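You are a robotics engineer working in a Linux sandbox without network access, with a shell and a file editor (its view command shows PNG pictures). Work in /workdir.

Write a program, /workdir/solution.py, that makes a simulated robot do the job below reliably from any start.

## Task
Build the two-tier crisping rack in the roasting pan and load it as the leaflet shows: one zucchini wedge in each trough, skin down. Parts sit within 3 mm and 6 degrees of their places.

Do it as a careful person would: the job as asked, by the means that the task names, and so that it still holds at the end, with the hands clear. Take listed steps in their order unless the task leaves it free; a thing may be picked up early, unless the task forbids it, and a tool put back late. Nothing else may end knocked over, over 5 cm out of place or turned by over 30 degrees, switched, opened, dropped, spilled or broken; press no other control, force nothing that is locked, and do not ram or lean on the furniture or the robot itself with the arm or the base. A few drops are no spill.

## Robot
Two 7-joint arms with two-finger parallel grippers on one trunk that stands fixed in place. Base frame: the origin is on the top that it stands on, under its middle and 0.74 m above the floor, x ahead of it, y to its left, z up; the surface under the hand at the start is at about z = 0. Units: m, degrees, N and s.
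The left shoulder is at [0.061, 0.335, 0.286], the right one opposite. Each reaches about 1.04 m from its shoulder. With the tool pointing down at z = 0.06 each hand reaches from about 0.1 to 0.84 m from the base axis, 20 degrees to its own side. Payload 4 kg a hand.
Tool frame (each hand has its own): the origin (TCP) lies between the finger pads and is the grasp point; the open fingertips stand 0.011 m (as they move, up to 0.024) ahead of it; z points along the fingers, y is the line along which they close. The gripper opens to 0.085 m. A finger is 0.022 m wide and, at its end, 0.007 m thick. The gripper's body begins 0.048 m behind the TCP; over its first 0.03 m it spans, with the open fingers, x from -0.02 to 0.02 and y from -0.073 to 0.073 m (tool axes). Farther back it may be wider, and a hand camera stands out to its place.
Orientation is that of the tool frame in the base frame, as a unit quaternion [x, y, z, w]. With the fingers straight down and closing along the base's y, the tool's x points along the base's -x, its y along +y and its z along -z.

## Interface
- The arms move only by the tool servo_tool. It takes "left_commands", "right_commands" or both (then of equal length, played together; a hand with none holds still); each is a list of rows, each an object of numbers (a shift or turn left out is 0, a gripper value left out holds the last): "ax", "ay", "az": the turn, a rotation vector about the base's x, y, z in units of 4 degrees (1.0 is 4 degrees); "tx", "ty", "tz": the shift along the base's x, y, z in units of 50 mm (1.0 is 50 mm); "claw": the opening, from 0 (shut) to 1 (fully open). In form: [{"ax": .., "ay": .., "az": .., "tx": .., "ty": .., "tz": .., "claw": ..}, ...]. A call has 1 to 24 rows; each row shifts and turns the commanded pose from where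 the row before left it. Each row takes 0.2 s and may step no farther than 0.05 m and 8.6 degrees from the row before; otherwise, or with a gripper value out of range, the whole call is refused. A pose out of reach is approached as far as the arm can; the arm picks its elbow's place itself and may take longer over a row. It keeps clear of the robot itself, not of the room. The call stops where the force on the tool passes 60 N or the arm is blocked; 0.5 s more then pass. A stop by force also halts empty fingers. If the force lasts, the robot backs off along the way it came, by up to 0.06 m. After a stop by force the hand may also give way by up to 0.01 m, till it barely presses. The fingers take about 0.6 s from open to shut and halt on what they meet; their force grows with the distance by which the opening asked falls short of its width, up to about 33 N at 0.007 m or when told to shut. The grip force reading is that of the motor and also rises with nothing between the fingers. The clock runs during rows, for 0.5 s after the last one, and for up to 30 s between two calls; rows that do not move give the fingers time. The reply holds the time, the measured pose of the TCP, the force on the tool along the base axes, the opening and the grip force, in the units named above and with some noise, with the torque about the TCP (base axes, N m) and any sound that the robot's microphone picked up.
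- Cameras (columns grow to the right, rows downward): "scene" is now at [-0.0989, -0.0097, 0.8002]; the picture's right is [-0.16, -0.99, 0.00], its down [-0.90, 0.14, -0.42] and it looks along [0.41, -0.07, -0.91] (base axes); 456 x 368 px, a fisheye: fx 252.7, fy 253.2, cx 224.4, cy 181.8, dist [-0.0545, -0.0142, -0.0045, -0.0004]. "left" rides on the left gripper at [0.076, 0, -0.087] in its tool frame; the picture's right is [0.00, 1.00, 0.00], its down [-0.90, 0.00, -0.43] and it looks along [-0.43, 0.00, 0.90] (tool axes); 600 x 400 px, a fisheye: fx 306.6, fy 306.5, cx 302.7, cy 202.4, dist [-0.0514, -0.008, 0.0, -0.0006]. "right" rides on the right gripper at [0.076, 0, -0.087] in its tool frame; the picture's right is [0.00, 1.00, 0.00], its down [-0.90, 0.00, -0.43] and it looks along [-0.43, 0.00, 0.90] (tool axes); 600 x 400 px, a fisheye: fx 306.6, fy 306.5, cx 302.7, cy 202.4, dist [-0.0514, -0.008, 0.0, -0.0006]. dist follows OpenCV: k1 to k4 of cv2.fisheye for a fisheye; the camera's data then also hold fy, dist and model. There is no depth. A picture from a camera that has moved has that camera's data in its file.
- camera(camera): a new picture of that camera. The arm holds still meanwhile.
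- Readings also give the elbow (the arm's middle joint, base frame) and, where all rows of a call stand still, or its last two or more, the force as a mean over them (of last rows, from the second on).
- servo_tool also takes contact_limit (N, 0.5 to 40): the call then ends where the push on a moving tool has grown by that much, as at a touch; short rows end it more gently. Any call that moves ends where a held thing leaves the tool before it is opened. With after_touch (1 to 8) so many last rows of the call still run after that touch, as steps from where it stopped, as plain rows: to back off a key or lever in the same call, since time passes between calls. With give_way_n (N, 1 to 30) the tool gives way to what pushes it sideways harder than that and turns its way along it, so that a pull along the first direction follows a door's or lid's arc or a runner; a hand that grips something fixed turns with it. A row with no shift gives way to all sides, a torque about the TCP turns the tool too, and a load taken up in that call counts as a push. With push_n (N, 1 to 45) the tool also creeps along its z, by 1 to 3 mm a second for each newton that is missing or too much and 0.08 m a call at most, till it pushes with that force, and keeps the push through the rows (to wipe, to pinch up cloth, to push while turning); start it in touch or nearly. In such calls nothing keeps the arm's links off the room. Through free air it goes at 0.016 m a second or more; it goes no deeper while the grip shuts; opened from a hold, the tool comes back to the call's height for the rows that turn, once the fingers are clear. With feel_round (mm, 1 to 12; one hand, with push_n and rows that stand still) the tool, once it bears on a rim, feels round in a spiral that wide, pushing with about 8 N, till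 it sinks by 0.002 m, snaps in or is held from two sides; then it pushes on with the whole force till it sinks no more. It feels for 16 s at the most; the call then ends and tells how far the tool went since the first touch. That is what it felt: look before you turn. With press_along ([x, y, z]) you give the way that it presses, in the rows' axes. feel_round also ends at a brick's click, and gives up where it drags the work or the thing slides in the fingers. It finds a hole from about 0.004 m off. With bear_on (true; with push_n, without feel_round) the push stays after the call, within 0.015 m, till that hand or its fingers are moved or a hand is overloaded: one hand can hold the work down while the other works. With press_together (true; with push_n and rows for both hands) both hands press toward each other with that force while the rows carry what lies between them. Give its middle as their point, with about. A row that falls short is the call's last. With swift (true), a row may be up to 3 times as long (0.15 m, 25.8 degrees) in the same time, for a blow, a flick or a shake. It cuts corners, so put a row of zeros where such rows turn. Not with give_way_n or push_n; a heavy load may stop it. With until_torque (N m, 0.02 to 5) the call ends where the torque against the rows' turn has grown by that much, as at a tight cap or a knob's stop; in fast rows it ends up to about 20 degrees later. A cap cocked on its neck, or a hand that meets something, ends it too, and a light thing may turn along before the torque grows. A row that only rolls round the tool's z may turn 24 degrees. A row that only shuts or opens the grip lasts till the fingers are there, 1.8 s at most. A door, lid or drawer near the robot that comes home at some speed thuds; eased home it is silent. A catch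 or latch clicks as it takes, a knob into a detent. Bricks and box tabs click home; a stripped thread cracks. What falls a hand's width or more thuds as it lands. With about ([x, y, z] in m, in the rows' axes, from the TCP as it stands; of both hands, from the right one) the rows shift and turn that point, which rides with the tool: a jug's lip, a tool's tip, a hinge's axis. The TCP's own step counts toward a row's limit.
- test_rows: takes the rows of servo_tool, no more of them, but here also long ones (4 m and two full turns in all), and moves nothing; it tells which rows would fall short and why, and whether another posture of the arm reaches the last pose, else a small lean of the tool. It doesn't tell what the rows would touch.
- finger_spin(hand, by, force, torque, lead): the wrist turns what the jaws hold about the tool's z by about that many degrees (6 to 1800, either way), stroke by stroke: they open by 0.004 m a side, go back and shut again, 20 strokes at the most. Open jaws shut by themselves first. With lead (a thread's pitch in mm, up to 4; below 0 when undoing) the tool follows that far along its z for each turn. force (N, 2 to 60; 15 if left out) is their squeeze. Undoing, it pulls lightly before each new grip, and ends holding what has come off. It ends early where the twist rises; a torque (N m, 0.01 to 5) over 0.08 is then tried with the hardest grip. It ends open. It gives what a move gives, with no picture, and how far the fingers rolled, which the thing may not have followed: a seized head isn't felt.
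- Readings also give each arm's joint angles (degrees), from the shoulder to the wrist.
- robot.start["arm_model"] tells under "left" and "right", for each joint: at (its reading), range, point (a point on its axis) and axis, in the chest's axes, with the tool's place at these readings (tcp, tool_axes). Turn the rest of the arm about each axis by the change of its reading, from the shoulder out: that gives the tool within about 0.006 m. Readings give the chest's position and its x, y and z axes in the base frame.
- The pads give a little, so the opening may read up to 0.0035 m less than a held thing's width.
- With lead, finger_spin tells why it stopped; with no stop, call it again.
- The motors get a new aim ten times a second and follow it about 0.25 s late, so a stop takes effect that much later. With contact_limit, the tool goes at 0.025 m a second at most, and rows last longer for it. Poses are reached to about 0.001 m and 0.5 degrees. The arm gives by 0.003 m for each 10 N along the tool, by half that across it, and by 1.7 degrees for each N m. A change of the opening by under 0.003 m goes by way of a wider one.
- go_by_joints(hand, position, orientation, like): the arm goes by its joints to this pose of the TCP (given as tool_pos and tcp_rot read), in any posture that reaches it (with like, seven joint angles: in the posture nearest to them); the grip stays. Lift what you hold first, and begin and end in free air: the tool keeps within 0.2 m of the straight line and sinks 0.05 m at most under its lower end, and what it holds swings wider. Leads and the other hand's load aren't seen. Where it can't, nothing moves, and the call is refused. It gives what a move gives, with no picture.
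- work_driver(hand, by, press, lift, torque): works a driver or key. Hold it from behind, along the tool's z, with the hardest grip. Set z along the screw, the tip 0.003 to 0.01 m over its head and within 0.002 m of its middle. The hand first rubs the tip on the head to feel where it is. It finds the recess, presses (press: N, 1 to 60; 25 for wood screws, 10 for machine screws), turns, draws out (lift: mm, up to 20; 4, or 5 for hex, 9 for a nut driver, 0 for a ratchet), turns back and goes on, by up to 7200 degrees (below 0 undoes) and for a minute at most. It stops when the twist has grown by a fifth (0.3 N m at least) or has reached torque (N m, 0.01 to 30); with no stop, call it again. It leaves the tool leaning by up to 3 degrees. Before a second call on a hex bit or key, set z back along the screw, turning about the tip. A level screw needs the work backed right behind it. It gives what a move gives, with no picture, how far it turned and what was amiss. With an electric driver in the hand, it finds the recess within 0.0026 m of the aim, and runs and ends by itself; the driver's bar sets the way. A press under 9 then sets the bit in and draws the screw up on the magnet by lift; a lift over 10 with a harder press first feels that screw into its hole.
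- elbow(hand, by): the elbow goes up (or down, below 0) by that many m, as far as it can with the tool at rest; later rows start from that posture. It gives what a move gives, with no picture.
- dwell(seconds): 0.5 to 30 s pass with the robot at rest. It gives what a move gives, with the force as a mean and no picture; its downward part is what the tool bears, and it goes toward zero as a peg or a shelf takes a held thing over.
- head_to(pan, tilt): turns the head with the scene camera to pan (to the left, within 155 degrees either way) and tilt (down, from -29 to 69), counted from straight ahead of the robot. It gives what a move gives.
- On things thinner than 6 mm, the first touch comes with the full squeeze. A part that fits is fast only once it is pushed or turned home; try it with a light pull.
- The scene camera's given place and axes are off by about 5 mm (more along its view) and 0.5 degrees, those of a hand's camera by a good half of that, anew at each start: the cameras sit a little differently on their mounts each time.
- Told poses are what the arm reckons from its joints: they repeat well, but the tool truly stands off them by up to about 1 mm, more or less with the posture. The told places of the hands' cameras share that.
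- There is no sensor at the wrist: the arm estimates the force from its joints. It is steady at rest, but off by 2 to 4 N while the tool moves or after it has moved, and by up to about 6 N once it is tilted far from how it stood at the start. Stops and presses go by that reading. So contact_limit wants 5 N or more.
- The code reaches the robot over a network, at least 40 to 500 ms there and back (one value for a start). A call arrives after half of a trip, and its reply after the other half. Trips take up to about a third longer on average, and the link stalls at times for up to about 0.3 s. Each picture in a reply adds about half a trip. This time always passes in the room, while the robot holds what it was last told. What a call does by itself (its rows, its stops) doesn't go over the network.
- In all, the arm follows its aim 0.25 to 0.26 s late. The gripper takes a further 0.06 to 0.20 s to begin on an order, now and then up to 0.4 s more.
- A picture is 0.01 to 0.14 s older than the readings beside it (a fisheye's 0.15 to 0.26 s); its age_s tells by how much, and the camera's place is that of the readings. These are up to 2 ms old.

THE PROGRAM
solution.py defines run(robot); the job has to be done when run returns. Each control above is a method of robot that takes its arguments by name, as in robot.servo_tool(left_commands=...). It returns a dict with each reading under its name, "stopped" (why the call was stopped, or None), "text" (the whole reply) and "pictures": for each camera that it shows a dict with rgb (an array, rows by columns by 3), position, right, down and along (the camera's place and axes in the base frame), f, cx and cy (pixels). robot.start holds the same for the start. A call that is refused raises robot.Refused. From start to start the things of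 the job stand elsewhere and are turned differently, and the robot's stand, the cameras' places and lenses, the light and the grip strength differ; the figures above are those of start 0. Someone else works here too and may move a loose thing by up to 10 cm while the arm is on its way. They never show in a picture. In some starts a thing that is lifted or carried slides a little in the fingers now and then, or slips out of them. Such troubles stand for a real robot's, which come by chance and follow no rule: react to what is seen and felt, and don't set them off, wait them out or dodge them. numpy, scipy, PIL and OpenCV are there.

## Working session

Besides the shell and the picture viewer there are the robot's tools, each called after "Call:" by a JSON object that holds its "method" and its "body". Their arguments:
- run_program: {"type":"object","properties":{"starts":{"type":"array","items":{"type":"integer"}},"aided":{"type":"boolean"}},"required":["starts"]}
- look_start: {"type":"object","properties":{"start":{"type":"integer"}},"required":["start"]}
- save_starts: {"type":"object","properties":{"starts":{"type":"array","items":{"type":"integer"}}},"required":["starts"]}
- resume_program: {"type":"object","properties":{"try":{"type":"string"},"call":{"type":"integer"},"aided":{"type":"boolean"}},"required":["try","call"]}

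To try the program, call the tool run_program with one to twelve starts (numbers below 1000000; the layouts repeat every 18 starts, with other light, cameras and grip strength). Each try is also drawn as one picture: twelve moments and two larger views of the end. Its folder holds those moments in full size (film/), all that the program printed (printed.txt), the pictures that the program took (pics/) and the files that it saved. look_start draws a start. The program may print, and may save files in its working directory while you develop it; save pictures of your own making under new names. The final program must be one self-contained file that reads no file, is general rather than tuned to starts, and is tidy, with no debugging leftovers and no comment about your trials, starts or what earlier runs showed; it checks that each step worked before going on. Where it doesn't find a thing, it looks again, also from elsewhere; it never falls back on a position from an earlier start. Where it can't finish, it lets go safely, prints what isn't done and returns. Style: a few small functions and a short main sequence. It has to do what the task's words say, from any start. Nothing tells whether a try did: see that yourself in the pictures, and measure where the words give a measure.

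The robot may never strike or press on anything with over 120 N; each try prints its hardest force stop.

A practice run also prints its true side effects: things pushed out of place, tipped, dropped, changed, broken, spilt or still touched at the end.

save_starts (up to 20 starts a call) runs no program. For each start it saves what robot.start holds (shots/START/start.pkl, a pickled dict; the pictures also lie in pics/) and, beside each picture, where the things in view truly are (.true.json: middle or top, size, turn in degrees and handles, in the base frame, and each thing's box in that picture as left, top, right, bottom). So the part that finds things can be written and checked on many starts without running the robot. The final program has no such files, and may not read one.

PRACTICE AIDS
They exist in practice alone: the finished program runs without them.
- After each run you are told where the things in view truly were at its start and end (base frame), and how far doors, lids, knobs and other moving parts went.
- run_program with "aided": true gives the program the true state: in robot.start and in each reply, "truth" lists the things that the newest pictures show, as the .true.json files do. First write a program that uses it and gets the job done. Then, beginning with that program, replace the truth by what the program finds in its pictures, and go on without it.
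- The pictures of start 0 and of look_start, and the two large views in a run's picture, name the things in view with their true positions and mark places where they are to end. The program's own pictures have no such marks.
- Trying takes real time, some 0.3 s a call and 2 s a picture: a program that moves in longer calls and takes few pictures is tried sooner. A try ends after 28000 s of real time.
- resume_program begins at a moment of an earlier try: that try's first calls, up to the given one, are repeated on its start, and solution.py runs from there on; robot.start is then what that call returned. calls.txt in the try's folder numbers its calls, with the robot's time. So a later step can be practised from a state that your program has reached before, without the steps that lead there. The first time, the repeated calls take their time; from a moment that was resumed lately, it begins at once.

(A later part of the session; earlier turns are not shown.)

```bash
cd /workdir && python3 rs.py 050; cat t31.py; cat pv.py; cat runs/050_start61/notes.txt | head -120
```

```text
== 050_start61 L7 608   992 END | Not done: wedge on the lower tray missing; post missing; pos | worst 2.2 mm 1 deg t[0,0,90]:- p[-48,-120,43]:- p[-48,120,43]:- p[48,-120,43]:- p[48,120,43]:- w[0,-36,26]:[-2,-1,0] y0 t1 w[0,36,26]:- w[0,-87,88]:- w[0,-36,88]:- w[0,36,88]:- w[0,87,88]:-
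     196   310 TROUBLE the right hand did not get there: stopped in row 6 (right hand): the held thing left the tool; the commanded pose is 
     271   427 SHOVE tray right seated open 0.022 [0.294, 0.074, 0.004] [-0.6, -1.1, 0.0] 0
     315   492 TROUBLE the left hand did not get there: stopped in row 7 (left hand): the held thing left the tool; the commanded pose is no
     410   646 TROUBLE the left hand did not get there: stopped in row 6 (left hand): the held thing left the tool; the commanded pose is no
     478   761 SHOVE wedge left loose open 0.016 [0.371, 0.516, 0.0] [-0.0, 12.0, -0.3] 0
     515   829 TROUBLE the left hand did not get there: stopped in row 7 (left hand): the held thing left the tool; the commanded pose is no
     604   982 TROUBLE the left hand did not get there: stopped in row 6 (left hand): the held thing left the tool; the commanded pose is no
== 050_start63 L9 917  1494 END | The rack is built and loaded. | worst 1.9 mm 1 deg 
     129   203 TROUBLE the wedge is not where it was
     299   463 SHOVE tray left seated open 0.022 [0.336, -0.029, 0.004] [-0.1, -1.8, 0.0] 0
     332   520 DRAW right cost 3.7 [0.269, 0.436, 0.002] yaw 106 lean 28 helper 16
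     356   576 PUTBACK
     490   801 SHOVE tray left seated open 0.022 [0.336, -0.034, 0.005] [0.3, 2.0, 0.0] 0
     577   960 TROUBLE the left hand did not get there: stopped in row 2 (left hand): the held thing left the tool; the commanded pose is no
     700  1133 TROUBLE the right hand did not get there: stopped in row 24 (right hand): the held thing left the tool; the commanded pose is
     790  1258 SHOVE wedge left loose open 0.016 [0.474, 0.207, -0.001] [-0.0, 19.0, 0.4] 0
     873  1424 PUTBACK
== 050_start65 L11 943  1446 END | The rack is built and loaded. | worst 2.7 mm 1 deg w[0,36,26]:[-3,0,0] y1 t0
     220   337 SHOVE tray right seated open 0.022 [0.321, 0.225, 0.004] [-0.7, -1.6, 0.0] 0
     253   388 SHOVE wedge left loose open 0.036 [0.248, 0.686, 0.008] [-76.0, 15.2, 6.5] 45
     402   631 SHOVE tray right seated open 0.022 [0.321, 0.223, 0.004] [0.6, 0.4, 0.0] 0
     474   743 SHOVE tray right seated open 0.022 [0.321, 0.225, 0.066] [-0.5, -1.4, 0.0] 0
     590   920 TROUBLE no wedge can be taken
     665  1037 SHOVE wedge right seated open 0.027 [0.324, 0.19, 0.073] [0.9, 0.0, 0.0] 0
     701  1093 TROUBLE there is no room to take the wedge
     786  1209 TROUBLE there is no room to take the wedge
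     854  1308 SHOVE wedge left loose open 0.016 [0.176, 0.638, 0.003] [-0.0, 17.4, 7.6] 0
     913  1395 SHOVE wedge right seated open 0.027 [0.311, 0.311, 0.073] [-2.2, 0.0, 0.0] 0
== 050_start69 L15 1084  1794 END | The rack is built and loaded. | worst 2.5 mm 1 deg p[-48,-120,43]:[-1,2,0] y0 t0 p[-48,120,43]:[1,2,0] y0 t0 w[0,-87,26]:[-3,0,0] y0 t0 w[0,36,88]:[-2,0,0] y0 t0
     143   241 TROUBLE the wedge slipped in the fingers
     143   241 PUTBACK
     222   371 SHOVE wedge left seated open 0.027 [0.303, -0.145, 0.011] [1.5, 0.0, 0.0] 0
     303   514 TROUBLE the wedge slipped in the fingers
     303   514 PUTBACK
     582   974 SHOVE tray left seated open 0.022 [0.305, -0.232, 0.004] [0.4, 1.3, 0.0] 0
     615  1031 SHOVE wedge left seated open 0.027 [0.306, -0.265, 0.012] [0.5, 0.0, 0.0] 0
     637  1067 SHOVE wedge left seated open 0.027 [0.306, -0.141, 0.011] [-1.2, 0.0, 0.0] 0
     669  1115 SHOVE tray left seated open 0.022 [0.307, -0.228, 0.004] [-0.9, -2.4, 0.0] 0
     747  1242 TROUBLE the wedge is not where it was
     829  1366 TROUBLE the right hand did not get there: stopped in row 3 (right hand): the held thing left the tool; the commanded pose is 
     961  1578 SHOVE wedge right loose open 0.016 [0.389, 0.061, 0.007] [0.0, -17.5, 7.5] 0
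     1051  1736 SHOVE wedge left seated open 0.027 [0.303, -0.142, 0.073] [1.4, 0.0, 0.0] 0
from dev import *
# changes of the true state, call by call
def changes(run,a,b,names=None):
    L=getlog(run); known=[]
    for i,(n,kw,o) in enumerate(L[:b+1]):
        if not isinstance(o,dict): continue
        h='left' if 'left_commands' in kw or kw.get('hand')=='left' or kw.get('camera')=='left' else 'right'
        now=[(t['name'],tuple(t['centre']),t.get('yaw'),t.get('tilt')) for t in o.get('truth',[]) if 'centre' in t and (names is None or any(x in t['name'] for x in names))]
        new=[t for t in now if not any(k[0]==t[0] and np.linalg.norm(np.subtract(k[1],t[1]))<0.0025 and abs((k[3] or 0)-(t[3] or 0))<3 for k in known)]
        known+=new
        if i>=a and (new or o.get('stopped')): print(i,n[:5],h[0],o.get(h+'_tool_pos',''),o.get(h+'_grip_width',''),(o.get('stopped') or '')[24:60],' '.join('%s%s y%s t%s'%(t[0].split()[-1][:6],list(t[1]),t[2],t[3]) for t in new))
changes(sys.argv[1],int(sys.argv[2]),int(sys.argv[3]),sys.argv[4:] or None)
from dev import *
# pv.py run:call ... pictures with the fitted things drawn
ims=[]
for a in sys.argv[1:]:
    run,n=a.split(':'); n=int(n); L=getlog(run)
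    while L[n][0]!='camera': n-=1
    F=[f for f in fits(run) if f['n']==n and f['name']!='survey']
    if F: v=mkview(run,[r for f in F for r in f['views'] if r[0]==n][0]); im=draw(v,[(MODELS[f['name']],f['after']) for f in F],k=1,mask=False)
    else: im=cv2.imdecode(list(L[n][2]['pictures'].values())[0]['rgb'],1); im=cv2.resize(im,(600,400))
    cv2.putText(im,'%s:%d'%(run[-7:],n),(5,15),0,0.5,(255,255,0),1); ims.append(im)
save('a',grid(ims,2))
 60    81 found ro0.00 pl0.74 le0.85 tr0.73 tr0.71 we0.93 we0.92 we0.91 we0.91 we0.90 weS41_0.86 we0.83 we0.83 po0.58 po0.58 po0.58 po0.50 cl0.00
 60    81 PICK tray right cost 0.1 [0.418, -0.25, 0.012] yaw -0 lean 0 off 0 -> lower tray [0.0, 0.0]
 64   105   fit tray  1 0.85 OK [0.3, -0.4, 0.1] [-0.0, -0.0, -0.0] err [0.3, -0.1, 0.0] tilt 0/0
 65   107   grip 0.022 -> 0.0216 0.1
 68   110   fit tray  2 0.78 OK [0.1, 0.2, -0.1] [0.0, -0.0, -0.0] err [0.4, 0.1, -0.1] tilt 0/0
 71   115   lower gap -1.4  xy [0.7, 0.7] [-0.9, 0.1, 2.3]
 72   117   grip 0.000 -> 0.0120 26.7
 76   124   fit tray held 1 0.62 OK [-0.2, 0.4, 0.1] [0.4, -0.1, -0.3] err [0.3, -0.9, 0.0] tilt 0/0
 76   124   fit roasting pan  1 0.99 OK [-0.3, -0.4, 0.0] [0.0, 0.0, -0.0] err [-0.2, -0.6, 0.0] tilt 0/0
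 79   127   fit tray held 1 0.62 OK [0.0, 0.2, -0.0] [-0.1, 0.1, 0.1] err [0.1, -0.8, -0.1] tilt 0/0
 79   127   fit roasting pan  2 0.85 OK [0.0, 0.1, 0.0] [0.0, 0.0, -0.0] err [-0.2, -0.5, 0.0] tilt 0/0
 82   133   lower gap 0.1 touch xy [0.2, -0.3] [-1.9, 0.4, 0.1]
 83   134   grip 0.018 -> 0.0185 0.0
 87   139   fit tray  1 0.83 OK [0.6, 0.2, 0.1] [-0.1, 0.0, 0.2] err [0.3, -0.3, 0.1] tilt 0/0
 87   139 SEATED lower tray misfit 0.36 [0.6, 0.2, 0.1] [-0.1, 0.0, 0.2]
 96   150   fit roasting pan  2 1.00 OK [0.3, 0.2, 0.0] [0.0, 0.0, 0.0] err [0.0, -0.2, 0.0] tilt 0/0
 96   150   fit tray  2 0.89 OK [0.1, -0.3, 0.4] [-0.1, -0.0, 0.0] err [0.6, -0.3, 0.4] tilt 0/0
 96   150  insp lower tray misfit 0.42 [0.6, -0.1, 0.4] [-0.2, 0.0, 0.3]
 96   150 PICK wedge right cost 0.7 [0.458, 0.141, -0.001] yaw 82 lean 0 off 0 -> wedge on the lower tray [0.0, 0.087]
101   160   fit wedge  1 0.93 OK [1.5, 0.2, -0.1] [-0.1, 0.2, 0.0] err [0.8, 1.6, -1.7] tilt 4/0
105   165   fit wedge  2 0.91 OK [-0.6, -0.2, 0.7] [-1.0, -0.7, 0.1] err [0.7, 0.8, -1.1] tilt 3/0
108   170   lower gap 0.9  xy [0.7, 0.2] [-1.8, -0.8, 4.3]
109   172   grip 0.026 -> 0.0304 12.1
114   183   fit wedge held 1 0.94 OK [0.7, -1.7, 0.9] [-0.0, -0.1, -0.1] err [1.4, -0.1, -0.2] tilt 0/3
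114   183   fit tray  1 0.85 OK [-0.3, 0.3, 0.0] [-0.0, 0.0, -0.1] err [0.3, 0.0, 0.5] tilt 0/0
117   186   fit wedge held 1 0.93 OK [0.0, -0.0, 0.3] [0.0, 0.1, -0.0] err [1.3, -0.8, 0.4] tilt 1/3
117   186   fit tray  2 0.71 OK [0.3, 0.0, 0.1] [0.1, 0.0, 0.0] err [0.7, 0.0, 0.6] tilt 0/0
120   190   lower gap 0.6  xy [1.0, 0.4] [-0.3, -0.4, 1.8]
121   192   grip 0.033 -> 0.0332 0.3
125   196   fit tray  1 0.77 OK [0.2, -0.0, -0.3] [-0.0, -0.0, 0.0] err [0.8, 0.0, 0.3] tilt 0/0
125   196   fit wedge  1 0.91 OK [0.5, 2.1, 0.1] [-2.7, 0.0, 0.0] err [0.7, 0.7, 0.2] tilt 3/1
125   196 SEATED wedge on the lower tray misfit 1.06 [1.0, 2.3, 0.2] [-2.8, 0.1, 0.3]
125   196 PICK wedge right cost 0.8 [0.221, 0.299, 0.014] yaw 41 lean 7 off 10 -> wedge on the lower tray [0.0, -0.087]
130   205   fit platter  1 0.94 OK [-0.3, -1.5, 0.0] [0.0, 0.0, -0.4] 
130   205   fit wedge  1 0.94 OK [1.0, -0.3, -1.0] [-0.0, -0.1, 0.1] err [0.6, 0.3, -0.6] tilt 6/3
134   210   fit wedge  2 0.95 OK [0.2, 0.1, 0.5] [-0.4, -0.7, -0.1] err [0.5, 0.4, -0.1] tilt 5/3
137   215   lower gap -2.3  xy [-0.3, 0.6] [-0.3, 0.4, 1.2]
138   216   grip 0.026 -> 0.0300 13.7
142   225   fit wedge held 1 0.90 OK [-0.4, -0.2, 0.6] [-0.0, 0.6, -0.1] err [0.2, -0.5, 0.2] tilt 1/5
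142   225   fit tray  1 0.90 OK [-0.6, -0.1, -0.2] [0.0, -0.1, -0.0] err [0.2, -0.1, 0.1] tilt 0/0
145   228   fit wedge held 1 0.88 OK [-0.1, -0.1, -0.3] [-0.0, -0.2, -0.1] err [0.8, -1.3, -0.6] tilt 0/5
145   228   fit tray  2 0.73 OK [0.0, -0.1, -0.3] [-0.1, -0.0, 0.0] err [0.2, -0.2, -0.1] tilt 0/0
148   232   lower gap -0.1  xy [0.7, 0.5] [0.1, -0.6, 2.3]
149   234   grip 0.033 -> 0.0332 0.0
153   238   fit tray  1 0.85 OK [-0.0, 0.2, 0.1] [0.0, -0.0, 0.0] err [0.2, -0.0, -0.1] tilt 0/0
153   238   fit wedge  1 0.91 OK [0.8, -1.6, 0.1] [1.2, -0.0, 0.2] err [0.6, 0.3, 0.2] tilt 1/1
153   238 SEATED wedge on the lower tray misfit 0.73 [1.4, -1.4, 0.2] [1.1, -0.1, 0.5]
153   238 PICK wedge right cost 3.3 [0.116, 0.219, 0.0] yaw -65 lean 0 off 10 -> wedge on the lower tray [0.0, -0.036]
158   249   fit wedge  1 0.94 OK [-0.2, 0.1, 0.1] [0.6, 0.1, -0.2] err [0.7, 0.0, -0.3] tilt 6/0
162   254   fit wedge  2 0.88 OK [0.0, 0.6, -0.0] [4.4, -0.1, -0.1] err [0.2, -0.2, -0.3] tilt 2/0
165   260   lower gap -0.2  xy [0.0, -0.1] [-1.4, -0.5, 4.5]
166   261   grip 0.026 -> 0.0304 12.8
171   272   fit wedge held 1 0.86 OK [0.1, 1.2, 0.3] [0.0, 0.6, 0.1] err [0.6, 0.7, 0.7] tilt 5/8
171   272   fit tray  1 0.91 OK [-0.0, 0.0, 0.1] [0.0, 0.0, 0.0] err [0.2, -0.0, 0.0] tilt 0/0
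174   275   fit wedge held 1 0.93 OK [-0.2, 0.1, 0.1] [-0.0, 0.3, 0.0] err [1.4, 0.7, 0.5] tilt 5/8
174   275   fit tray  2 0.83 OK [0.4, -0.0, -0.1] [0.0, -0.1, -0.1] err [0.5, -0.0, -0.0] tilt 0/0
177   280   lower gap 0.1  xy [-0.2, -0.1] [-0.7, 0.4, 0.5]
178   281   grip 0.033 -> 0.0332 0.1
182   285   fit tray  1 0.85 OK [-0.1, 1.2, -0.0] [0.0, -0.0, -0.0] err [0.3, 0.2, -0.1] tilt 0/0
182   285   fit wedge  1 0.84 OK [-0.1, -1.8, -0.1] [-0.1, 0.0, 0.0] err [1.2, -0.5, -0.1] tilt 0/2
182   285 SEATED wedge on the lower tray misfit 0.19 [0.5, -0.4, -0.1] [-0.2, -0.1, 0.2]
182   285 PICK wedge right cost 3.7 [0.467, 0.267, 0.001] yaw 89 lean 7 off -30 -> wedge on the lower tray [0.0, 0.036]
187   296   fit platter  1 0.81 OK [0.4, 0.5, 0.0] [0.0, 0.0, -0.4] 
187   296   fit wedge  1 0.94 OK [-0.9, 0.0, -1.7] [0.1, 2.7, 0.2] err [-0.6, -0.2, -1.7] tilt 2/0
191   301   fit wedge  2 0.83 OK [0.2, 0.4, 0.7] [0.7, 0.2, -0.0] err [-0.4, -0.5, -1.0] tilt 3/0
194   306   lower gap 0.8  xy [0.7, 0.7] [-2.1, -1.5, 5.0]
195   308   grip 0.026 -> 0.0304 14.6
196   310 STOP servo_tool stopped in row 6 (right hand): the held thing left the tool; the commanded pose is now the measured one
196   310 TROUBLE the right hand did not get there: stopped in row 6 (right hand): the held thing left the tool; the commanded pose is now the measured one
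198   312   grip 0.032 -> 0.0319 0.1
263   397   fit roasting pan  7 1.00 OK [0.1, 0.2, 0.0] [0.0, 0.0, 0.2] err [0.1, -0.0, 0.0] tilt 0/0
263   397 found ro1.00 pl0.69 le0.80 tr0.85 we0.84 we0.91 we0.91 tr0.72 we0.95 we0.93 we0.91 weS41_0.86 we0.79 po0.65 po0.55 po0.51 po0.44 cl0.00
271   427   fit roasting pan  2 0.95 OK [-0.4, -0.1, 0.0] [0.0, 0.0, -0.3] err [-0.3, -0.1, 0.0] tilt 0/0
271   427   fit tray  2 0.91 OK [0.1, -0.2, 0.4] [0.0, 0.1, 0.0] err [0.2, 0.1, 0.4] tilt 0/0
271   427  insp lower tray misfit 0.59 [0.6, 1.1, 0.4] [-0.1, -0.1, 0.3]
271   427   fit wedge  2 0.89 OK [-0.1, 0.0, -0.1] [-1.7, 0.0, 0.0] err [0.9, -0.2, 0.2] tilt 2/2
271   427  insp wedge on the lower tray misfit 0.32 [0.6, -0.6, 0.2] [-1.9, -0.0, 0.3]
271   427   fit wedge  2 0.89 OK [-0.6, 0.3, 0.1] [-1.7, 0.0, -0.4] err [-0.1, 0.1, 0.7] tilt 1/0
271   427  insp wedge on the lower tray misfit 0.37 [1.1, -0.1, 0.7] [-0.6, -0.1, 0.1]
271   427   fit wedge  2 0.87 OK [0.2, -0.4, -0.1] [4.1, 0.2, 0.1] err [0.4, 0.3, 0.1] tilt 1/0
271   427  insp wedge on the lower tray misfit 0.89 [0.8, 2.8, 0.2] [1.3, 0.2, 0.4]
271   427 SHOVE tray right seated open 0.022 [0.294, 0.074, 0.004] [-0.6, -1.1, 0.0] 0
276   433   fit tray  1 0.85 OK [0.6, -0.2, 0.1] [-0.0, 0.1, 0.0] err [0.8, -0.1, 0.4] tilt 0/0
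277   435   grip 0.022 -> 0.0225 0.1
280   438   fit tray  2 0.88 OK [-0.3, 0.2, -0.4] [0.0, 0.1, -0.0] err [0.5, 0.1, 0.1] tilt 0/0
283   443   lower gap -0.5  xy [-0.2, 0.2] [-1.1, -0.3, 2.3]
284   445   grip 0.000 -> 0.0120 26.5
287   448   grip 0.018 -> 0.0185 0.1
291   453   fit tray  1 0.86 OK [0.0, 0.0, 0.2] [-0.0, 0.1, 0.0] err [1.0, -0.1, 0.3] tilt 0/0
300   464   fit roasting pan  2 0.96 OK [0.2, -0.1, 0.0] [0.0, 0.0, 0.1] err [-0.1, -0.2, 0.0] tilt 0/0
300   464   fit tray  2 0.90 OK [-0.5, 0.2, -0.0] [-0.0, -0.1, -0.1] err [0.7, 0.0, 0.3] tilt 0/0
300   464  insp lower tray misfit 0.13 [-0.2, 0.1, 0.3] [-0.2, -0.0, -0.1]
300   464   fit wedge  2 0.87 OK [0.2, 0.3, 0.1] [0.8, -0.1, -0.2] err [1.4, -0.1, 0.2] tilt 1/1
300   464  insp wedge on the lower tray misfit 0.34 [-0.2, -1.3, 0.2] [-1.2, -0.0, -0.3]
300   464   fit wedge  2 0.89 OK [0.4, -0.0, 0.1] [0.6, -0.0, -0.1] err [1.4, -0.1, 0.8] tilt 0/0
300   464  insp wedge on the lower tray misfit 0.36 [0.3, -1.1, 0.8] [-0.1, -0.1, -0.4]
300   464   fit wedge  2 0.88 OK [-0.2, -0.1, 0.1] [0.6, 0.0, -0.1] err [1.1, -0.0, 0.0] tilt 2/0
300   464  insp wedge on the lower tray misfit 0.44 [0.4, 1.7, 0.0] [1.9, 0.3, 0.0]
300   464 PICK wedge left cost 3.6 [0.471, 0.263, -0.001] yaw -86 lean 7 off 20 -> wedge on the lower tray [0.0, 0.036]
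306   478   fit platter  1 0.55 OK [1.6, -1.9, 0.0] [0.0, 0.0, -0.1] 
306   478   fit wedge  1 0.94 OK [0.5, -0.6, 1.0] [-0.1, 0.4, -0.1] err [-0.7, -0.5, -1.0] tilt 1/0
310   483   fit wedge  2 0.93 OK [0.2, 0.3, -0.0] [-1.9, -0.8, -0.0] err [0.1, -0.5, -1.1] tilt 2/0
313   489   lower gap 0.7  xy [0.4, 0.4] [0.1, -0.2, 6.1]
314   490   grip 0.026 -> 0.0304 13.7
315   492 STOP servo_tool stopped in row 7 (left hand): the held thing left the tool; the commanded pose is now the measured one
315   492 TROUBLE the left hand did not get there: stopped in row 7 (left hand): the held thing left the tool; the commanded pose is now the measured one
316   494   grip 0.032 -> 0.0319 0.1
387   580   fit roasting pan  7 1.00 OK [-0.0, 0.3, 0.0] [0.0, 0.0, -0.1] err [-0.1, 0.1, 0.0] tilt 0/0
387   580 found ro1.00 pl0.72 le0.86 tr0.90 we0.87 we0.89 we0.88 tr0.74 we0.90 we0.90 we0.89 weS41_0.84 we0.84 po0.67 po0.53 po0.51 po0.50 cl0.00
395   612   fit roasting pan  2 0.99 OK [0.1, -0.2, 0.0] [0.0, 0.0, 0.0] err [0.0, -0.1, 0.0] tilt 0/0
395   612   fit tray  2 0.90 OK [0.1, -0.0, 0.1] [-0.0, -0.1, 0.0] err [0.9, 0.1, 0.4] tilt 0/0
395   612  insp lower tray misfit 0.14 [-0.1, 0.1, 0.4] [-0.2, -0.1, -0.1]
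395   612   fit wedge  2 0.88 OK [-0.1, 0.1, 0.1] [0.3, 0.0, 0.0] err [1.5, -0.1, 0.4] tilt 1/1
395   612  insp wedge on the lower tray misfit 0.36 [-0.2, -1.3, 0.4] [-0.9, -0.1, -0.2]
395   612   fit wedge  2 0.89 OK [-0.0, 0.1, 0.1] [-0.3, 0.0, 0.0] err [1.5, 0.1, 1.0] tilt 0/0
395   612  insp wedge on the lower tray misfit 0.34 [0.4, -1.0, 1.0] [-0.3, -0.1, -0.3]
395   612   fit wedge  2 0.89 OK [0.0, -0.0, -0.0] [-0.1, 0.0, 0.0] err [1.4, 0.1, 0.1] tilt 2/0
395   612  insp wedge on the lower tray misfit 0.44 [0.5, 1.6, 0.1] [1.7, 0.2, 0.1]
395   612 PICK wedge left cost 4.5 [0.475, 0.263, -0.0] yaw 98 lean 7 off -20 -> wedge on the lower tray [0.0, 0.036]
401   631   fit platter  1 0.98 OK [1.4, -1.8, 0.0] [0.0, 0.0, 0.1] 
```

```bash
cd /workdir && cat src/f_arm.py dbg_tail.py; cat rs.py
```

```text
# ---------------------------------------------------------------- the arms

TRAVEL_HEIGHT = 0.23
ROW_KEYS = ("tx", "ty", "tz", "ax", "ay", "az")


class Trouble(Exception):
    """A step did not go as planned."""


def steps(start, end, length=0.03, angle=6):
    """Poses on the straight way from start to end."""
    count = 1 + int(max(np.linalg.norm((end - start)[:3, 3]) / length, angle_between(start, end) / angle))
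    return [between(start, end, (k + 1) / count) for k in range(count)]


class Arm:
    def __init__(self, robot, hand):
        self.robot, self.hand = robot, hand
        self.read(robot.start)
        self.taken = None  # the part in the fingers, a pose to put it back in and the tool's pose for that
        self.mount, self.gain = inv(self.pose) @ camera_pose(robot.start["pictures"][hand]), None

    def read(self, reply):
        self.pose = pose(Rotation.from_quat(reply[self.hand + "_tcp_rot"]).as_matrix(), reply[self.hand + "_tool_pos"])
        self.opening, self.stopped = min(reply[self.hand + "_grip_width"], FULL_OPENING), reply.get("stopped")

    def servo(self, rows, **options):
        try:
            self.read(self.robot.servo_tool(**{self.hand + "_commands": rows}, **options))
        except self.robot.Refused as refusal:
            raise Trouble(f"a move was refused: {refusal}")

    def follow(self, path, **options):
        """Moves through these poses till it is stopped; what comes off an empty hand is no reason to stop."""
        while path:
            now, path = path[:24], path[24:]
            self.servo([dict(zip(ROW_KEYS, np.r_[(b - a)[:3, 3] / 0.05, rotation_between(a, b) / 4].tolist()))
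                        for a, b in zip([self.pose] + now, now)], **options)
            if self.stopped and (self.taken or "left the tool" not in self.stopped):
                return
            if self.stopped:
                passed = np.argmin([np.linalg.norm((T - self.pose)[:3, 3]) for T in now])
                path = steps(self.pose, now[passed]) + now[passed + 1:] + path

    def check_at(self, T, tolerance):
        if self.stopped or np.linalg.norm((self.pose - T)[:3, 3]) > tolerance:
            raise Trouble(f"the {self.hand} hand did not get there: {self.stopped or 'it fell short'}")

    def slide(self, T, length=0.03):
        """Moves the tool along a straight line."""
        self.follow(steps(self.pose, T, length))
        self.check_at(T, 0.006)

    def withdraw(self, T):
        """Moves slowly away from what the tool touches."""
        self.follow(steps(self.pose, T, 0.012))

    def home_in(self, T):
        """Takes up what a level move to T has left over."""
        for _ in range(3):
            if not self.stopped and (apart(self.pose, T) > 0.0003 or angle_between(self.pose, T) > 0.2):
                self.follow([at_height(T, self.pose[2, 3])])

    def sweep(self, T):
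        """Moves the tool in an arc that keeps the arm's posture, without dipping."""
        a, b = solve_arm(self.hand, self.pose), solve_arm(self.hand, T)
        shares = np.linspace(0, 1, 2 + int(max(abs(b - a).max() / 3, apart(self.pose, T) / 0.025)))[1:]
        path = [at_height(arm_at(self.hand, a + (b - a) * k)[0], between(self.pose, T, k)[2, 3]) for k in shares[:-1]] + [T]
        self.follow([step for p, q in zip([self.pose] + path, path) for step in steps(p, q, 0.04, 8)])
        self.check_at(T, 0.01)

    def go(self, T):
        """Moves by the joints to a pose in free air and takes the elbow-up posture there."""
        q, s = solve_arm(self.hand, T).tolist(), SIDE[self.hand]
        try:
            self.read(self.robot.go_by_joints(hand=self.hand, position=T[:3, 3].tolist(),
                                              orientation=Rotation.from_matrix(T[:3, :3]).as_quat().tolist(),
                                              like=[-s * q[0], q[1], 0, q[2], s * q[3], q[4], s * q[5]]))
        except self.robot.Refused:
            self.sweep(T)
        self.check_at(T, 0.01)

    def rise(self, z=TRAVEL_HEIGHT):
        """Lifts the tool to this height, at first straight up."""
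        if self.pose[2, 3] < z - 0.01:
            clear = shift(z=min(0.05, z - self.pose[2, 3])) @ self.pose
            top = overhead(self.hand, self.pose, z)
            self.follow(steps(self.pose, clear, 0.012) + steps(clear, top))
            self.check_at(top, 0.02)

    def lower(self, T, beyond):
        """Moves down to T and a little beyond, gently at the end, unless it touches; returns how far above T it ended."""
        near = between(T, self.pose, 0.007 / max(self.pose[2, 3] - T[2, 3], 0.007))
        for end, length in ((near, 0.005), (shift(z=-beyond) @ T, 0.0015)):
            self.follow(steps(self.pose, end, length), contact_limit=6)
            if self.stopped:
                break
        return self.pose[2, 3] - T[2, 3]

    def grip(self, opening):
        self.servo([{"claw": opening / FULL_OPENING}, {}])

    def snap(self):
        self.read(self.robot.dwell(seconds=0.5))
        return self.robot.camera(camera=self.hand)["pictures"][self.hand], self.pose, self.opening

    def view(self, picture, tool, opening):
        view = View(picture, tool @ self.mount, self.gain)
        view.hide(moved(tool, np.r_[finger_balls(opening), hand_balls(opening)]))
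        view.clear[int(0.91 * len(view.clear)):] = 0
        return view

    def look(self):
        return self.view(*self.snap())

    def tour(self, poses):
        """Views from all these poses; the first tour also calibrates the camera."""
        shots = []
        self.rise()
        self.grip(FULL_OPENING)
        for T in (T for T in poses if joint_margin(solve_arm(self.hand, T)) > 0):
            self.go(T)
            shots.append(self.snap())
        if self.gain is None:
            self.mount, self.gain, _ = calibrate([picture for picture, _, _ in shots], self.mount)
        return [self.view(*shot) for shot in shots]


# ======== development only
import pickle as _pk, time as _tm, traceback as _tb
_R = None
_N = open('notes.txt', 'w')
def note(*a):
    print('%3d %5.0f' % (_R._n, _R.t), *a, file=_N, flush=True)
class Logged:
    def __init__(s, r):
        s._r = r; s.start = dict(r.start); s.start['pictures'] = {h: r.start.get('pictures', {}).get(h) or r.camera(camera=h)['pictures'][h] for h in SIDE}; s.start.update({k: v for k, v in (r.dwell(seconds=0.5) if 'left_tool_pos' not in r.start else {}).items() if k != 'pictures'}); s.Refused = r.Refused; s._f = open('log.pkl', 'wb'); s._n = 0; s.t = 0; s.truth = []; s._dump('start', {}, r.start)
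    def _dump(s, n, kw, o):
        if isinstance(o, dict):
            s.t = o.get('t', s.t)
            if n == 'camera': s.truth = o.get('truth', [])
            o = dict(o); o['pictures'] = {c: {**p, 'rgb': cv2.imencode('.png', p['rgb'])[1]} for c, p in o.get('pictures', {}).items()}
        _pk.dump((n, kw, o), s._f); s._f.flush()
    def __getattr__(s, n):
        def f(**kw):
            s._n += 1
            try: o = getattr(s._r, n)(**kw)
            except s.Refused as e:
                s._dump(n, kw, str(e)); note('REFUSED', n, str(e)[:90]); raise
            s._dump(n, kw, o); s.latest = o
            if o.get('stopped') and 'contact_limit' not in kw: note('STOP', n, o['stopped'])
            for h in SIDE:
                if h + '_elbow' in o and n in ('servo_tool', 'go_by_joints') and (h + '_commands' in kw or kw.get('hand') == h):
                    T = pose(Rotation.from_quat(o[h + '_tcp_rot']).as_matrix(), o[h + '_tool_pos'])
                    d = np.linalg.norm(arm_at(h, solve_arm(h, T))[1][7, :3] - o[h + '_elbow'])
                    if d > 0.08 and abs(d - s.__dict__.get('_d', 0)) > 0.04: note('elbow off %.2f' % d, h, n, o[h + '_elbow']); s._d = d
            return o
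        return f
_TN = {'tray': ('trough tray', 0.024), 'post': ('rack post', 0), 'wedge': ('zucchini wedge', 0.0145), 'fallen wedge': ('zucchini wedge', 0.0145), 'roasting pan': ('roasting pan', 0.012)}
def _vs(thing):
    if thing.model.name not in _TN: return ''
    name, c = _TN[thing.model.name]; p = apply(thing.pose, Z * c)
    ts = [t for t in _R.truth if t['name'] == name]
    if not ts: return ''
    t = min(ts, key=lambda t: np.linalg.norm(p - t['centre']))
    return 'err %s tilt %.0f/%s' % (((p - t['centre']) * 1000).round(1).tolist(), tilt_of(thing.pose), t['tilt'])
def _wrap(owner, name, after):
    g = globals() if owner is None else None
    f = g[name] if g else getattr(owner, name)
    def w(*a, **k):
        r = f(*a, **k); after(r, *a, **k); return r
    if g: g[name] = w
    else: setattr(owner, name, w)
_U = open('fits.pkl', 'wb')
def _update(cell, thing, views, freedom=None, last=1, _f=Cell.update):
    before = thing.pose; r = _f(cell, thing, views, freedom, last)
    d = inv(before) @ thing.pose
    note('  fit', thing.model.name, 'held' if thing.base in cell.arms else '', len(views), '%.2f' % thing.share, 'OK' if r else 'NO', (d[:3, 3] * 1000).round(1).tolist(), rotation_between(np.eye(4), d).round(1).tolist(), _vs(thing))
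    _pk.dump(dict(n=_R._n, name=thing.model.name, before=before, after=thing.pose, share=thing.share, ok=r, held=thing.base in cell.arms, freedom=freedom, views=[(v.n, v.camera, v.gain, v.tool, v.opening) for v in views],
                  things=[(t.model.name, t.pose, bool(t.base)) for t in cell.things]), _U); _U.flush()
    return r
Cell.update = _update
def _snap(arm, _f=Arm.snap):
    p, T, w = _f(arm); p['n'] = _R._n; return p, T, w
Arm.snap = _snap
def _view(r, arm, picture, tool, opening): r.n, r.gain, r.tool, r.opening = picture['n'], arm.gain, tool, opening
_wrap(Arm, 'view', _view)
_wrap(Arm, 'lower', lambda r, arm, T, b: note('  lower gap %.1f' % (r * 1000), 'touch' if arm.stopped else '', 'xy', ((arm.pose - T)[:2, 3] * 1000).round(1).tolist(), _R.latest[arm.hand + '_contact_force']))
_wrap(Arm, 'grip', lambda r, arm, w: w < 0.034 and note('  grip %.3f -> %.4f' % (w, arm.opening), _R.latest[arm.hand + '_grasp_force']))
def _ident(r, cell, views, *a):
    note('found', ' '.join('%s%s%.2f' % (t.model.name[:2], 'L' if tilt_of(t.pose) > 35 else 'S%d_' % (100 * t.in_cloth) * int(t.in_cloth > 0.2), t.share) for t in cell.things))
    _pk.dump(dict(n=_R._n, name='survey', views=[(v.n, v.camera, v.gain, v.tool, v.opening) for v in views], edges=(cell.right_edge, cell.left_edge), things=[(t.model.name, t.pose, bool(t.base)) for t in cell.things]), _U); _U.flush()
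_wrap(Cell, 'identify', _ident)
def _pick(cell, move, _f=pick_up):
    T = move.turned @ move.grasp
    note('PICK', move.part.model.name, move.arm.hand, 'cost %.1f' % move.cost, move.part.pose[:3, 3].round(3).tolist(), 'yaw %.0f lean %.0f off %.0f' % (yaw_of(T), tilt_of(move.grasp), apply(move.grasp, Z * 0.023)[0] * 1000), '->', move.seat.name, move.seat.offset[:2, 3].tolist()); return _f(cell, move)
pick_up = _pick
def _push(cell, s, _f=push):
    note('SHOVE', s.part.model.name, s.arm.hand, 'seated' if s.part.base else 'loose', 'open %.3f' % s.grip.opening, s.part.pose[:3, 3].round(3).tolist(), (s.way[:3, 3] * 1000).round(1).tolist(), round(yaw_of(s.way))); return _f(cell, s)
push = _push
def _draw(cell, d, _f=draw_out):
    note('DRAW', d.arm.hand, 'cost %.1f' % d.cost, d.part.pose[:3, 3].round(3).tolist(), 'yaw %.0f lean %.0f helper %.0f' % (yaw_of(d.part.pose), tilt_of(d.grasp), tilt_of(d.pin))); return _f(cell, d)
ACTIONS[Shove], ACTIONS[Draw] = _push, _draw
def _seated(cell, seat, views, _f=check_seated):
    _f(cell, seat, views)
    note('SEATED' if len(views) == 1 else ' insp', seat.name, 'misfit %.2f' % seat.misfit(), (seat.error()[:3, 3] * 1000).round(1).tolist(), rotation_between(np.eye(4), seat.error()).round(1).tolist())
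check_seated = _seated
def _back(*a, _f=put_back): note('PUTBACK'); return _f(*a)
put_back = _back
def _init(s, m): note('TROUBLE', m); Exception.__init__(s, m)
Trouble.__init__ = _init
def run(robot, _f=run):
    global _R
    _R = Logged(robot)
    _f(_R)
    note('END')
def _hand(cell, d, _f=hand_over):
    note('HANDOVER', d.arm.hand, 'cost %.1f' % d.cost, d.part.pose[:3, 3].round(3).tolist(), 'yaw %.0f' % yaw_of(d.part.pose)); return _f(cell, d)
ACTIONS[Handover] = _hand
import sys,glob,pickle,re,numpy as np
def records(d):
    f=open(d+'/log.pkl','rb')
    while True:
        try: yield pickle.load(f)
        except EOFError: return
def judge(things):
    """things: list of (name, centre, yaw, tilt); errors against the places in the pan"""
    pan=[t for t in things if t[0]=='roasting pan'][-1]; a=np.radians(pan[2]+90); R=np.array([[np.cos(a),np.sin(a)],[-np.sin(a),np.cos(a)]])
    P={'trough tray':[(0,0,28),(0,0,90)],'rack post':[(x,y,43) for x in(-48,48) for y in(-120,120)],'zucchini wedge':[(0,y,z) for z in(26,88) for y in(-87,-36,36,87)]}
    out=[];worst=[0,0]
    for n,ps in P.items():
        for p in ps:
            c=[(np.r_[R@(np.array(t[1][:2])-pan[1][:2]),t[1][2]]*1000-p,t) for t in things if t[0]==n]
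            c=[x for x in c if np.linalg.norm(x[0])<14]
            if not c: out.append('%s%s:-'%(n.split()[1][0],list(p))); continue
            e,t=c[-1]; ang=0 if 'post' in n else (t[2]-pan[2]+45)%90-45
            d=np.linalg.norm(e); g=np.hypot(ang,t[3]); worst=[max(worst[0],d),max(worst[1],g)]
            if d>2.1 or g>3.5: out.append('%s%s:%s y%d t%d'%(n.split()[1][0],list(p),e.round().astype(int).tolist(),ang,t[3]))
    return 'worst %.1f mm %.0f deg '%tuple(worst)+' '.join(out).replace(', ',',')
if __name__=='__main__':
  for d in sorted(glob.glob('/workdir/runs/%s*'%sys.argv[1]),key=lambda d:int(d.split('start')[1].split('_')[0])):
    N=open(d+'/notes.txt').read().splitlines(); st=int(d.split('start')[1].split('_')[0])
    seen=[]
    for n,kw,o in records(d):
        if n=='camera' and isinstance(o,dict): seen+=[(t['name'],t['centre'],t['yaw'],t['tilt']) for t in o.get('truth',[]) if 'yaw' in t]
    print('==',d.split('/')[-1],'L%d'%(st%18),N[-1][:60],'|',open(d+'/printed.txt').read().strip().splitlines()[-1:][0][:60],'|',judge(seen) if seen else '')
    for l in N:
        if re.search('TROUBLE|SHOVE|PUTBACK|REFUSED|TURN|DRAW',l) or ('found' in l and len(l.split())!=21): print('    ',l[:135].replace('the commanded pose is now the measured one',''))
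```

```bash
cd /workdir && sed -n 120,200p runs/050_start61/notes.txt | grep -v "insp\|fit roasting\|fit tray" | cut -c1-170; python3 t31.py 050_start61 180 604 zucchini | cut -c1-220; python3 pv.py 050_start61:187 050_start61:191 050_start61:306 050_start61:310
```

```text
401   631   fit platter  1 0.98 OK [1.4, -1.8, 0.0] [0.0, 0.0, 0.1] 
401   631   fit wedge  1 0.97 OK [-0.7, 0.1, -0.4] [-1.0, -1.0, -0.2] err [0.3, 1.2, -1.4] tilt 2/0
405   636   fit wedge  2 0.89 OK [-0.0, -0.1, 0.3] [-1.0, 0.5, 0.0] err [0.5, 1.2, -1.1] tilt 2/0
408   642   lower gap 0.9 touch xy [0.3, -0.4] [0.5, 0.3, 2.8]
409   644   grip 0.026 -> 0.0300 14.0
410   646 STOP servo_tool stopped in row 6 (left hand): the held thing left the tool; the commanded pose is now the measured one
410   646 TROUBLE the left hand did not get there: stopped in row 6 (left hand): the held thing left the tool; the commanded pose is now the measured one
411   647   grip 0.032 -> 0.0319 0.1
470   732 found ro1.00 pl0.64 le0.84 tr0.90 we0.88 we0.89 we0.89 tr0.73 we0.92 we0.91 we0.91 we0.86 weS38_0.85 po0.59 po0.56 po0.53 po0.49 cl0.00
478   761   fit wedge  2 0.87 OK [0.0, 0.0, 0.0] [-0.4, 0.2, 0.1] err [1.4, 0.0, 0.4] tilt 1/1
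478   761   fit wedge  2 0.88 OK [-0.0, -0.0, 0.0] [-0.3, 0.1, 0.1] err [1.4, 0.1, 1.0] tilt 1/0
478   761   fit wedge  2 0.92 OK [0.3, -0.0, 0.1] [-0.1, 0.2, 0.1] err [1.5, 0.0, 0.1] tilt 2/0
478   761 SHOVE wedge left loose open 0.016 [0.371, 0.516, 0.0] [-0.0, 12.0, -0.3] 0
484   787   fit platter  1 0.49 OK [2.1, -0.1, 0.0] [0.0, 0.0, 0.0] 
484   787   fit wedge  1 0.97 OK [1.1, -1.0, -1.0] [0.6, 0.4, -0.1] err [0.4, -0.7, -1.4] tilt 2/0
485   789   grip 0.016 -> 0.0160 0.1
488   792   fit wedge  2 0.94 OK [-0.0, 0.3, 0.3] [-0.2, -1.0, 0.0] err [0.1, -0.3, -1.1] tilt 2/0
491   797   lower gap 0.7  xy [0.2, 0.0] [0.6, -1.2, 4.9]
492   798   grip 0.016 -> 0.0168 1.4
497   804   grip 0.016 -> 0.0172 1.6
501   809   fit wedge  1 0.97 OK [-0.6, -0.6, -0.5] [0.3, 0.2, 1.3] err [-0.1, -0.2, -1.5] tilt 2/0
501   809 PICK wedge left cost 3.5 [0.37, 0.526, -0.001] yaw 10 lean 7 off 20 -> wedge on the lower tray [0.0, 0.036]
506   814   fit platter  1 0.58 OK [0.5, 0.3, 0.0] [0.0, 0.0, 0.1] 
506   814   fit wedge  1 0.96 OK [0.3, 0.3, 1.0] [0.4, -0.5, 0.2] err [0.0, -0.1, -0.4] tilt 3/0
510   820   fit wedge  2 0.92 OK [0.2, -0.0, -0.3] [0.6, 0.3, -0.0] err [0.3, -0.2, -0.7] tilt 3/0
513   825   lower gap 0.6  xy [0.0, 0.6] [0.2, -0.3, 5.5]
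514   827   grip 0.026 -> 0.0304 13.2
515   829 STOP servo_tool stopped in row 7 (left hand): the held thing left the tool; the commanded pose is now the measured one
515   829 TROUBLE the left hand did not get there: stopped in row 7 (left hand): the held thing left the tool; the commanded pose is now the measured one
516   830   grip 0.033 -> 0.0323 0.1
581   914 found ro1.00 pl0.72 le0.80 tr0.89 we0.87 we0.88 we0.92 tr0.74 weS31_0.94 we0.92 we0.92 we0.92 weS38_0.85 po0.64 po0.56 po0.52 po0.49 cl0.00
589   943   fit wedge  2 0.89 OK [-0.0, -0.1, 0.0] [-0.1, 0.1, -0.0] err [1.4, 0.0, 0.6] tilt 1/1
589   943   fit wedge  2 0.84 OK [-0.1, -0.1, 0.0] [-0.2, 0.1, -0.1] err [1.2, 0.2, 1.2] tilt 1/0
589   943   fit wedge  2 0.90 OK [-0.1, 0.0, 0.0] [0.3, 0.1, -0.0] err [1.6, 0.0, 0.3] tilt 2/0
589   943 PICK wedge left cost 4.7 [0.473, 0.264, -0.002] yaw -78 lean 7 off 10 -> wedge on the lower tray [0.0, 0.036]
595   968   fit platter  1 0.56 OK [2.1, -1.9, 0.0] [0.0, 0.0, -0.0] 
595   968   fit wedge  1 0.94 OK [0.7, -0.4, -0.2] [-1.0, 1.5, 0.1] err [0.3, 0.2, -2.2] tilt 1/0
599   973   fit wedge  2 0.94 OK [0.2, 0.0, 1.4] [-1.2, -1.2, -0.1] err [0.6, 0.3, -0.8] tilt 1/0
602   979   lower gap 0.3 touch xy [0.3, 0.2] [0.8, -2.0, 2.8]
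603   981   grip 0.026 -> 0.0304 14.9
604   982 STOP servo_tool stopped in row 6 (left hand): the held thing left the tool; the commanded pose is now the measured one
604   982 TROUBLE the left hand did not get there: stopped in row 6 (left hand): the held thing left the tool; the commanded pose is now the measured one
605   984   grip 0.032 -> 0.0319 0.1
608   992 END
196 servo r [0.4672, 0.2347, 0.0709] 0.026 hand): the held thing left the tool; wedge[0.471, 0.263, 0.015] y-176.0 t0
315 servo l [0.475, 0.2391, 0.0778] 0.026 and): the held thing left the tool;  wedge[0.475, 0.263, 0.015] y-172.0 t0
408 servo l [0.4787, 0.2471, 0.0251] 0.0363 and): the force on the tool changed  
409 servo l [0.4785, 0.2471, 0.0259] 0.03  wedge[0.475, 0.263, 0.015] y-172.0 t3
410 servo l [0.4786, 0.2468, 0.0695] 0.026 and): the held thing left the tool;  
493 servo l [0.3748, 0.5257, 0.0396] 0.0172  wedge[0.37, 0.525, 0.014] y100.0 t0
514 servo l [0.3943, 0.5292, 0.0256] 0.0304  wedge[0.37, 0.527, 0.015] y99.0 t3
515 servo l [0.3953, 0.5304, 0.0907] 0.0265 and): the held thing left the tool;  wedge[0.373, 0.527, 0.015] y99.0 t0
602 servo l [0.4788, 0.241, 0.0247] 0.0363 and): the force on the tool changed  
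604 servo l [0.4786, 0.2405, 0.0683] 0.026 and): the held thing left the tool;  
```

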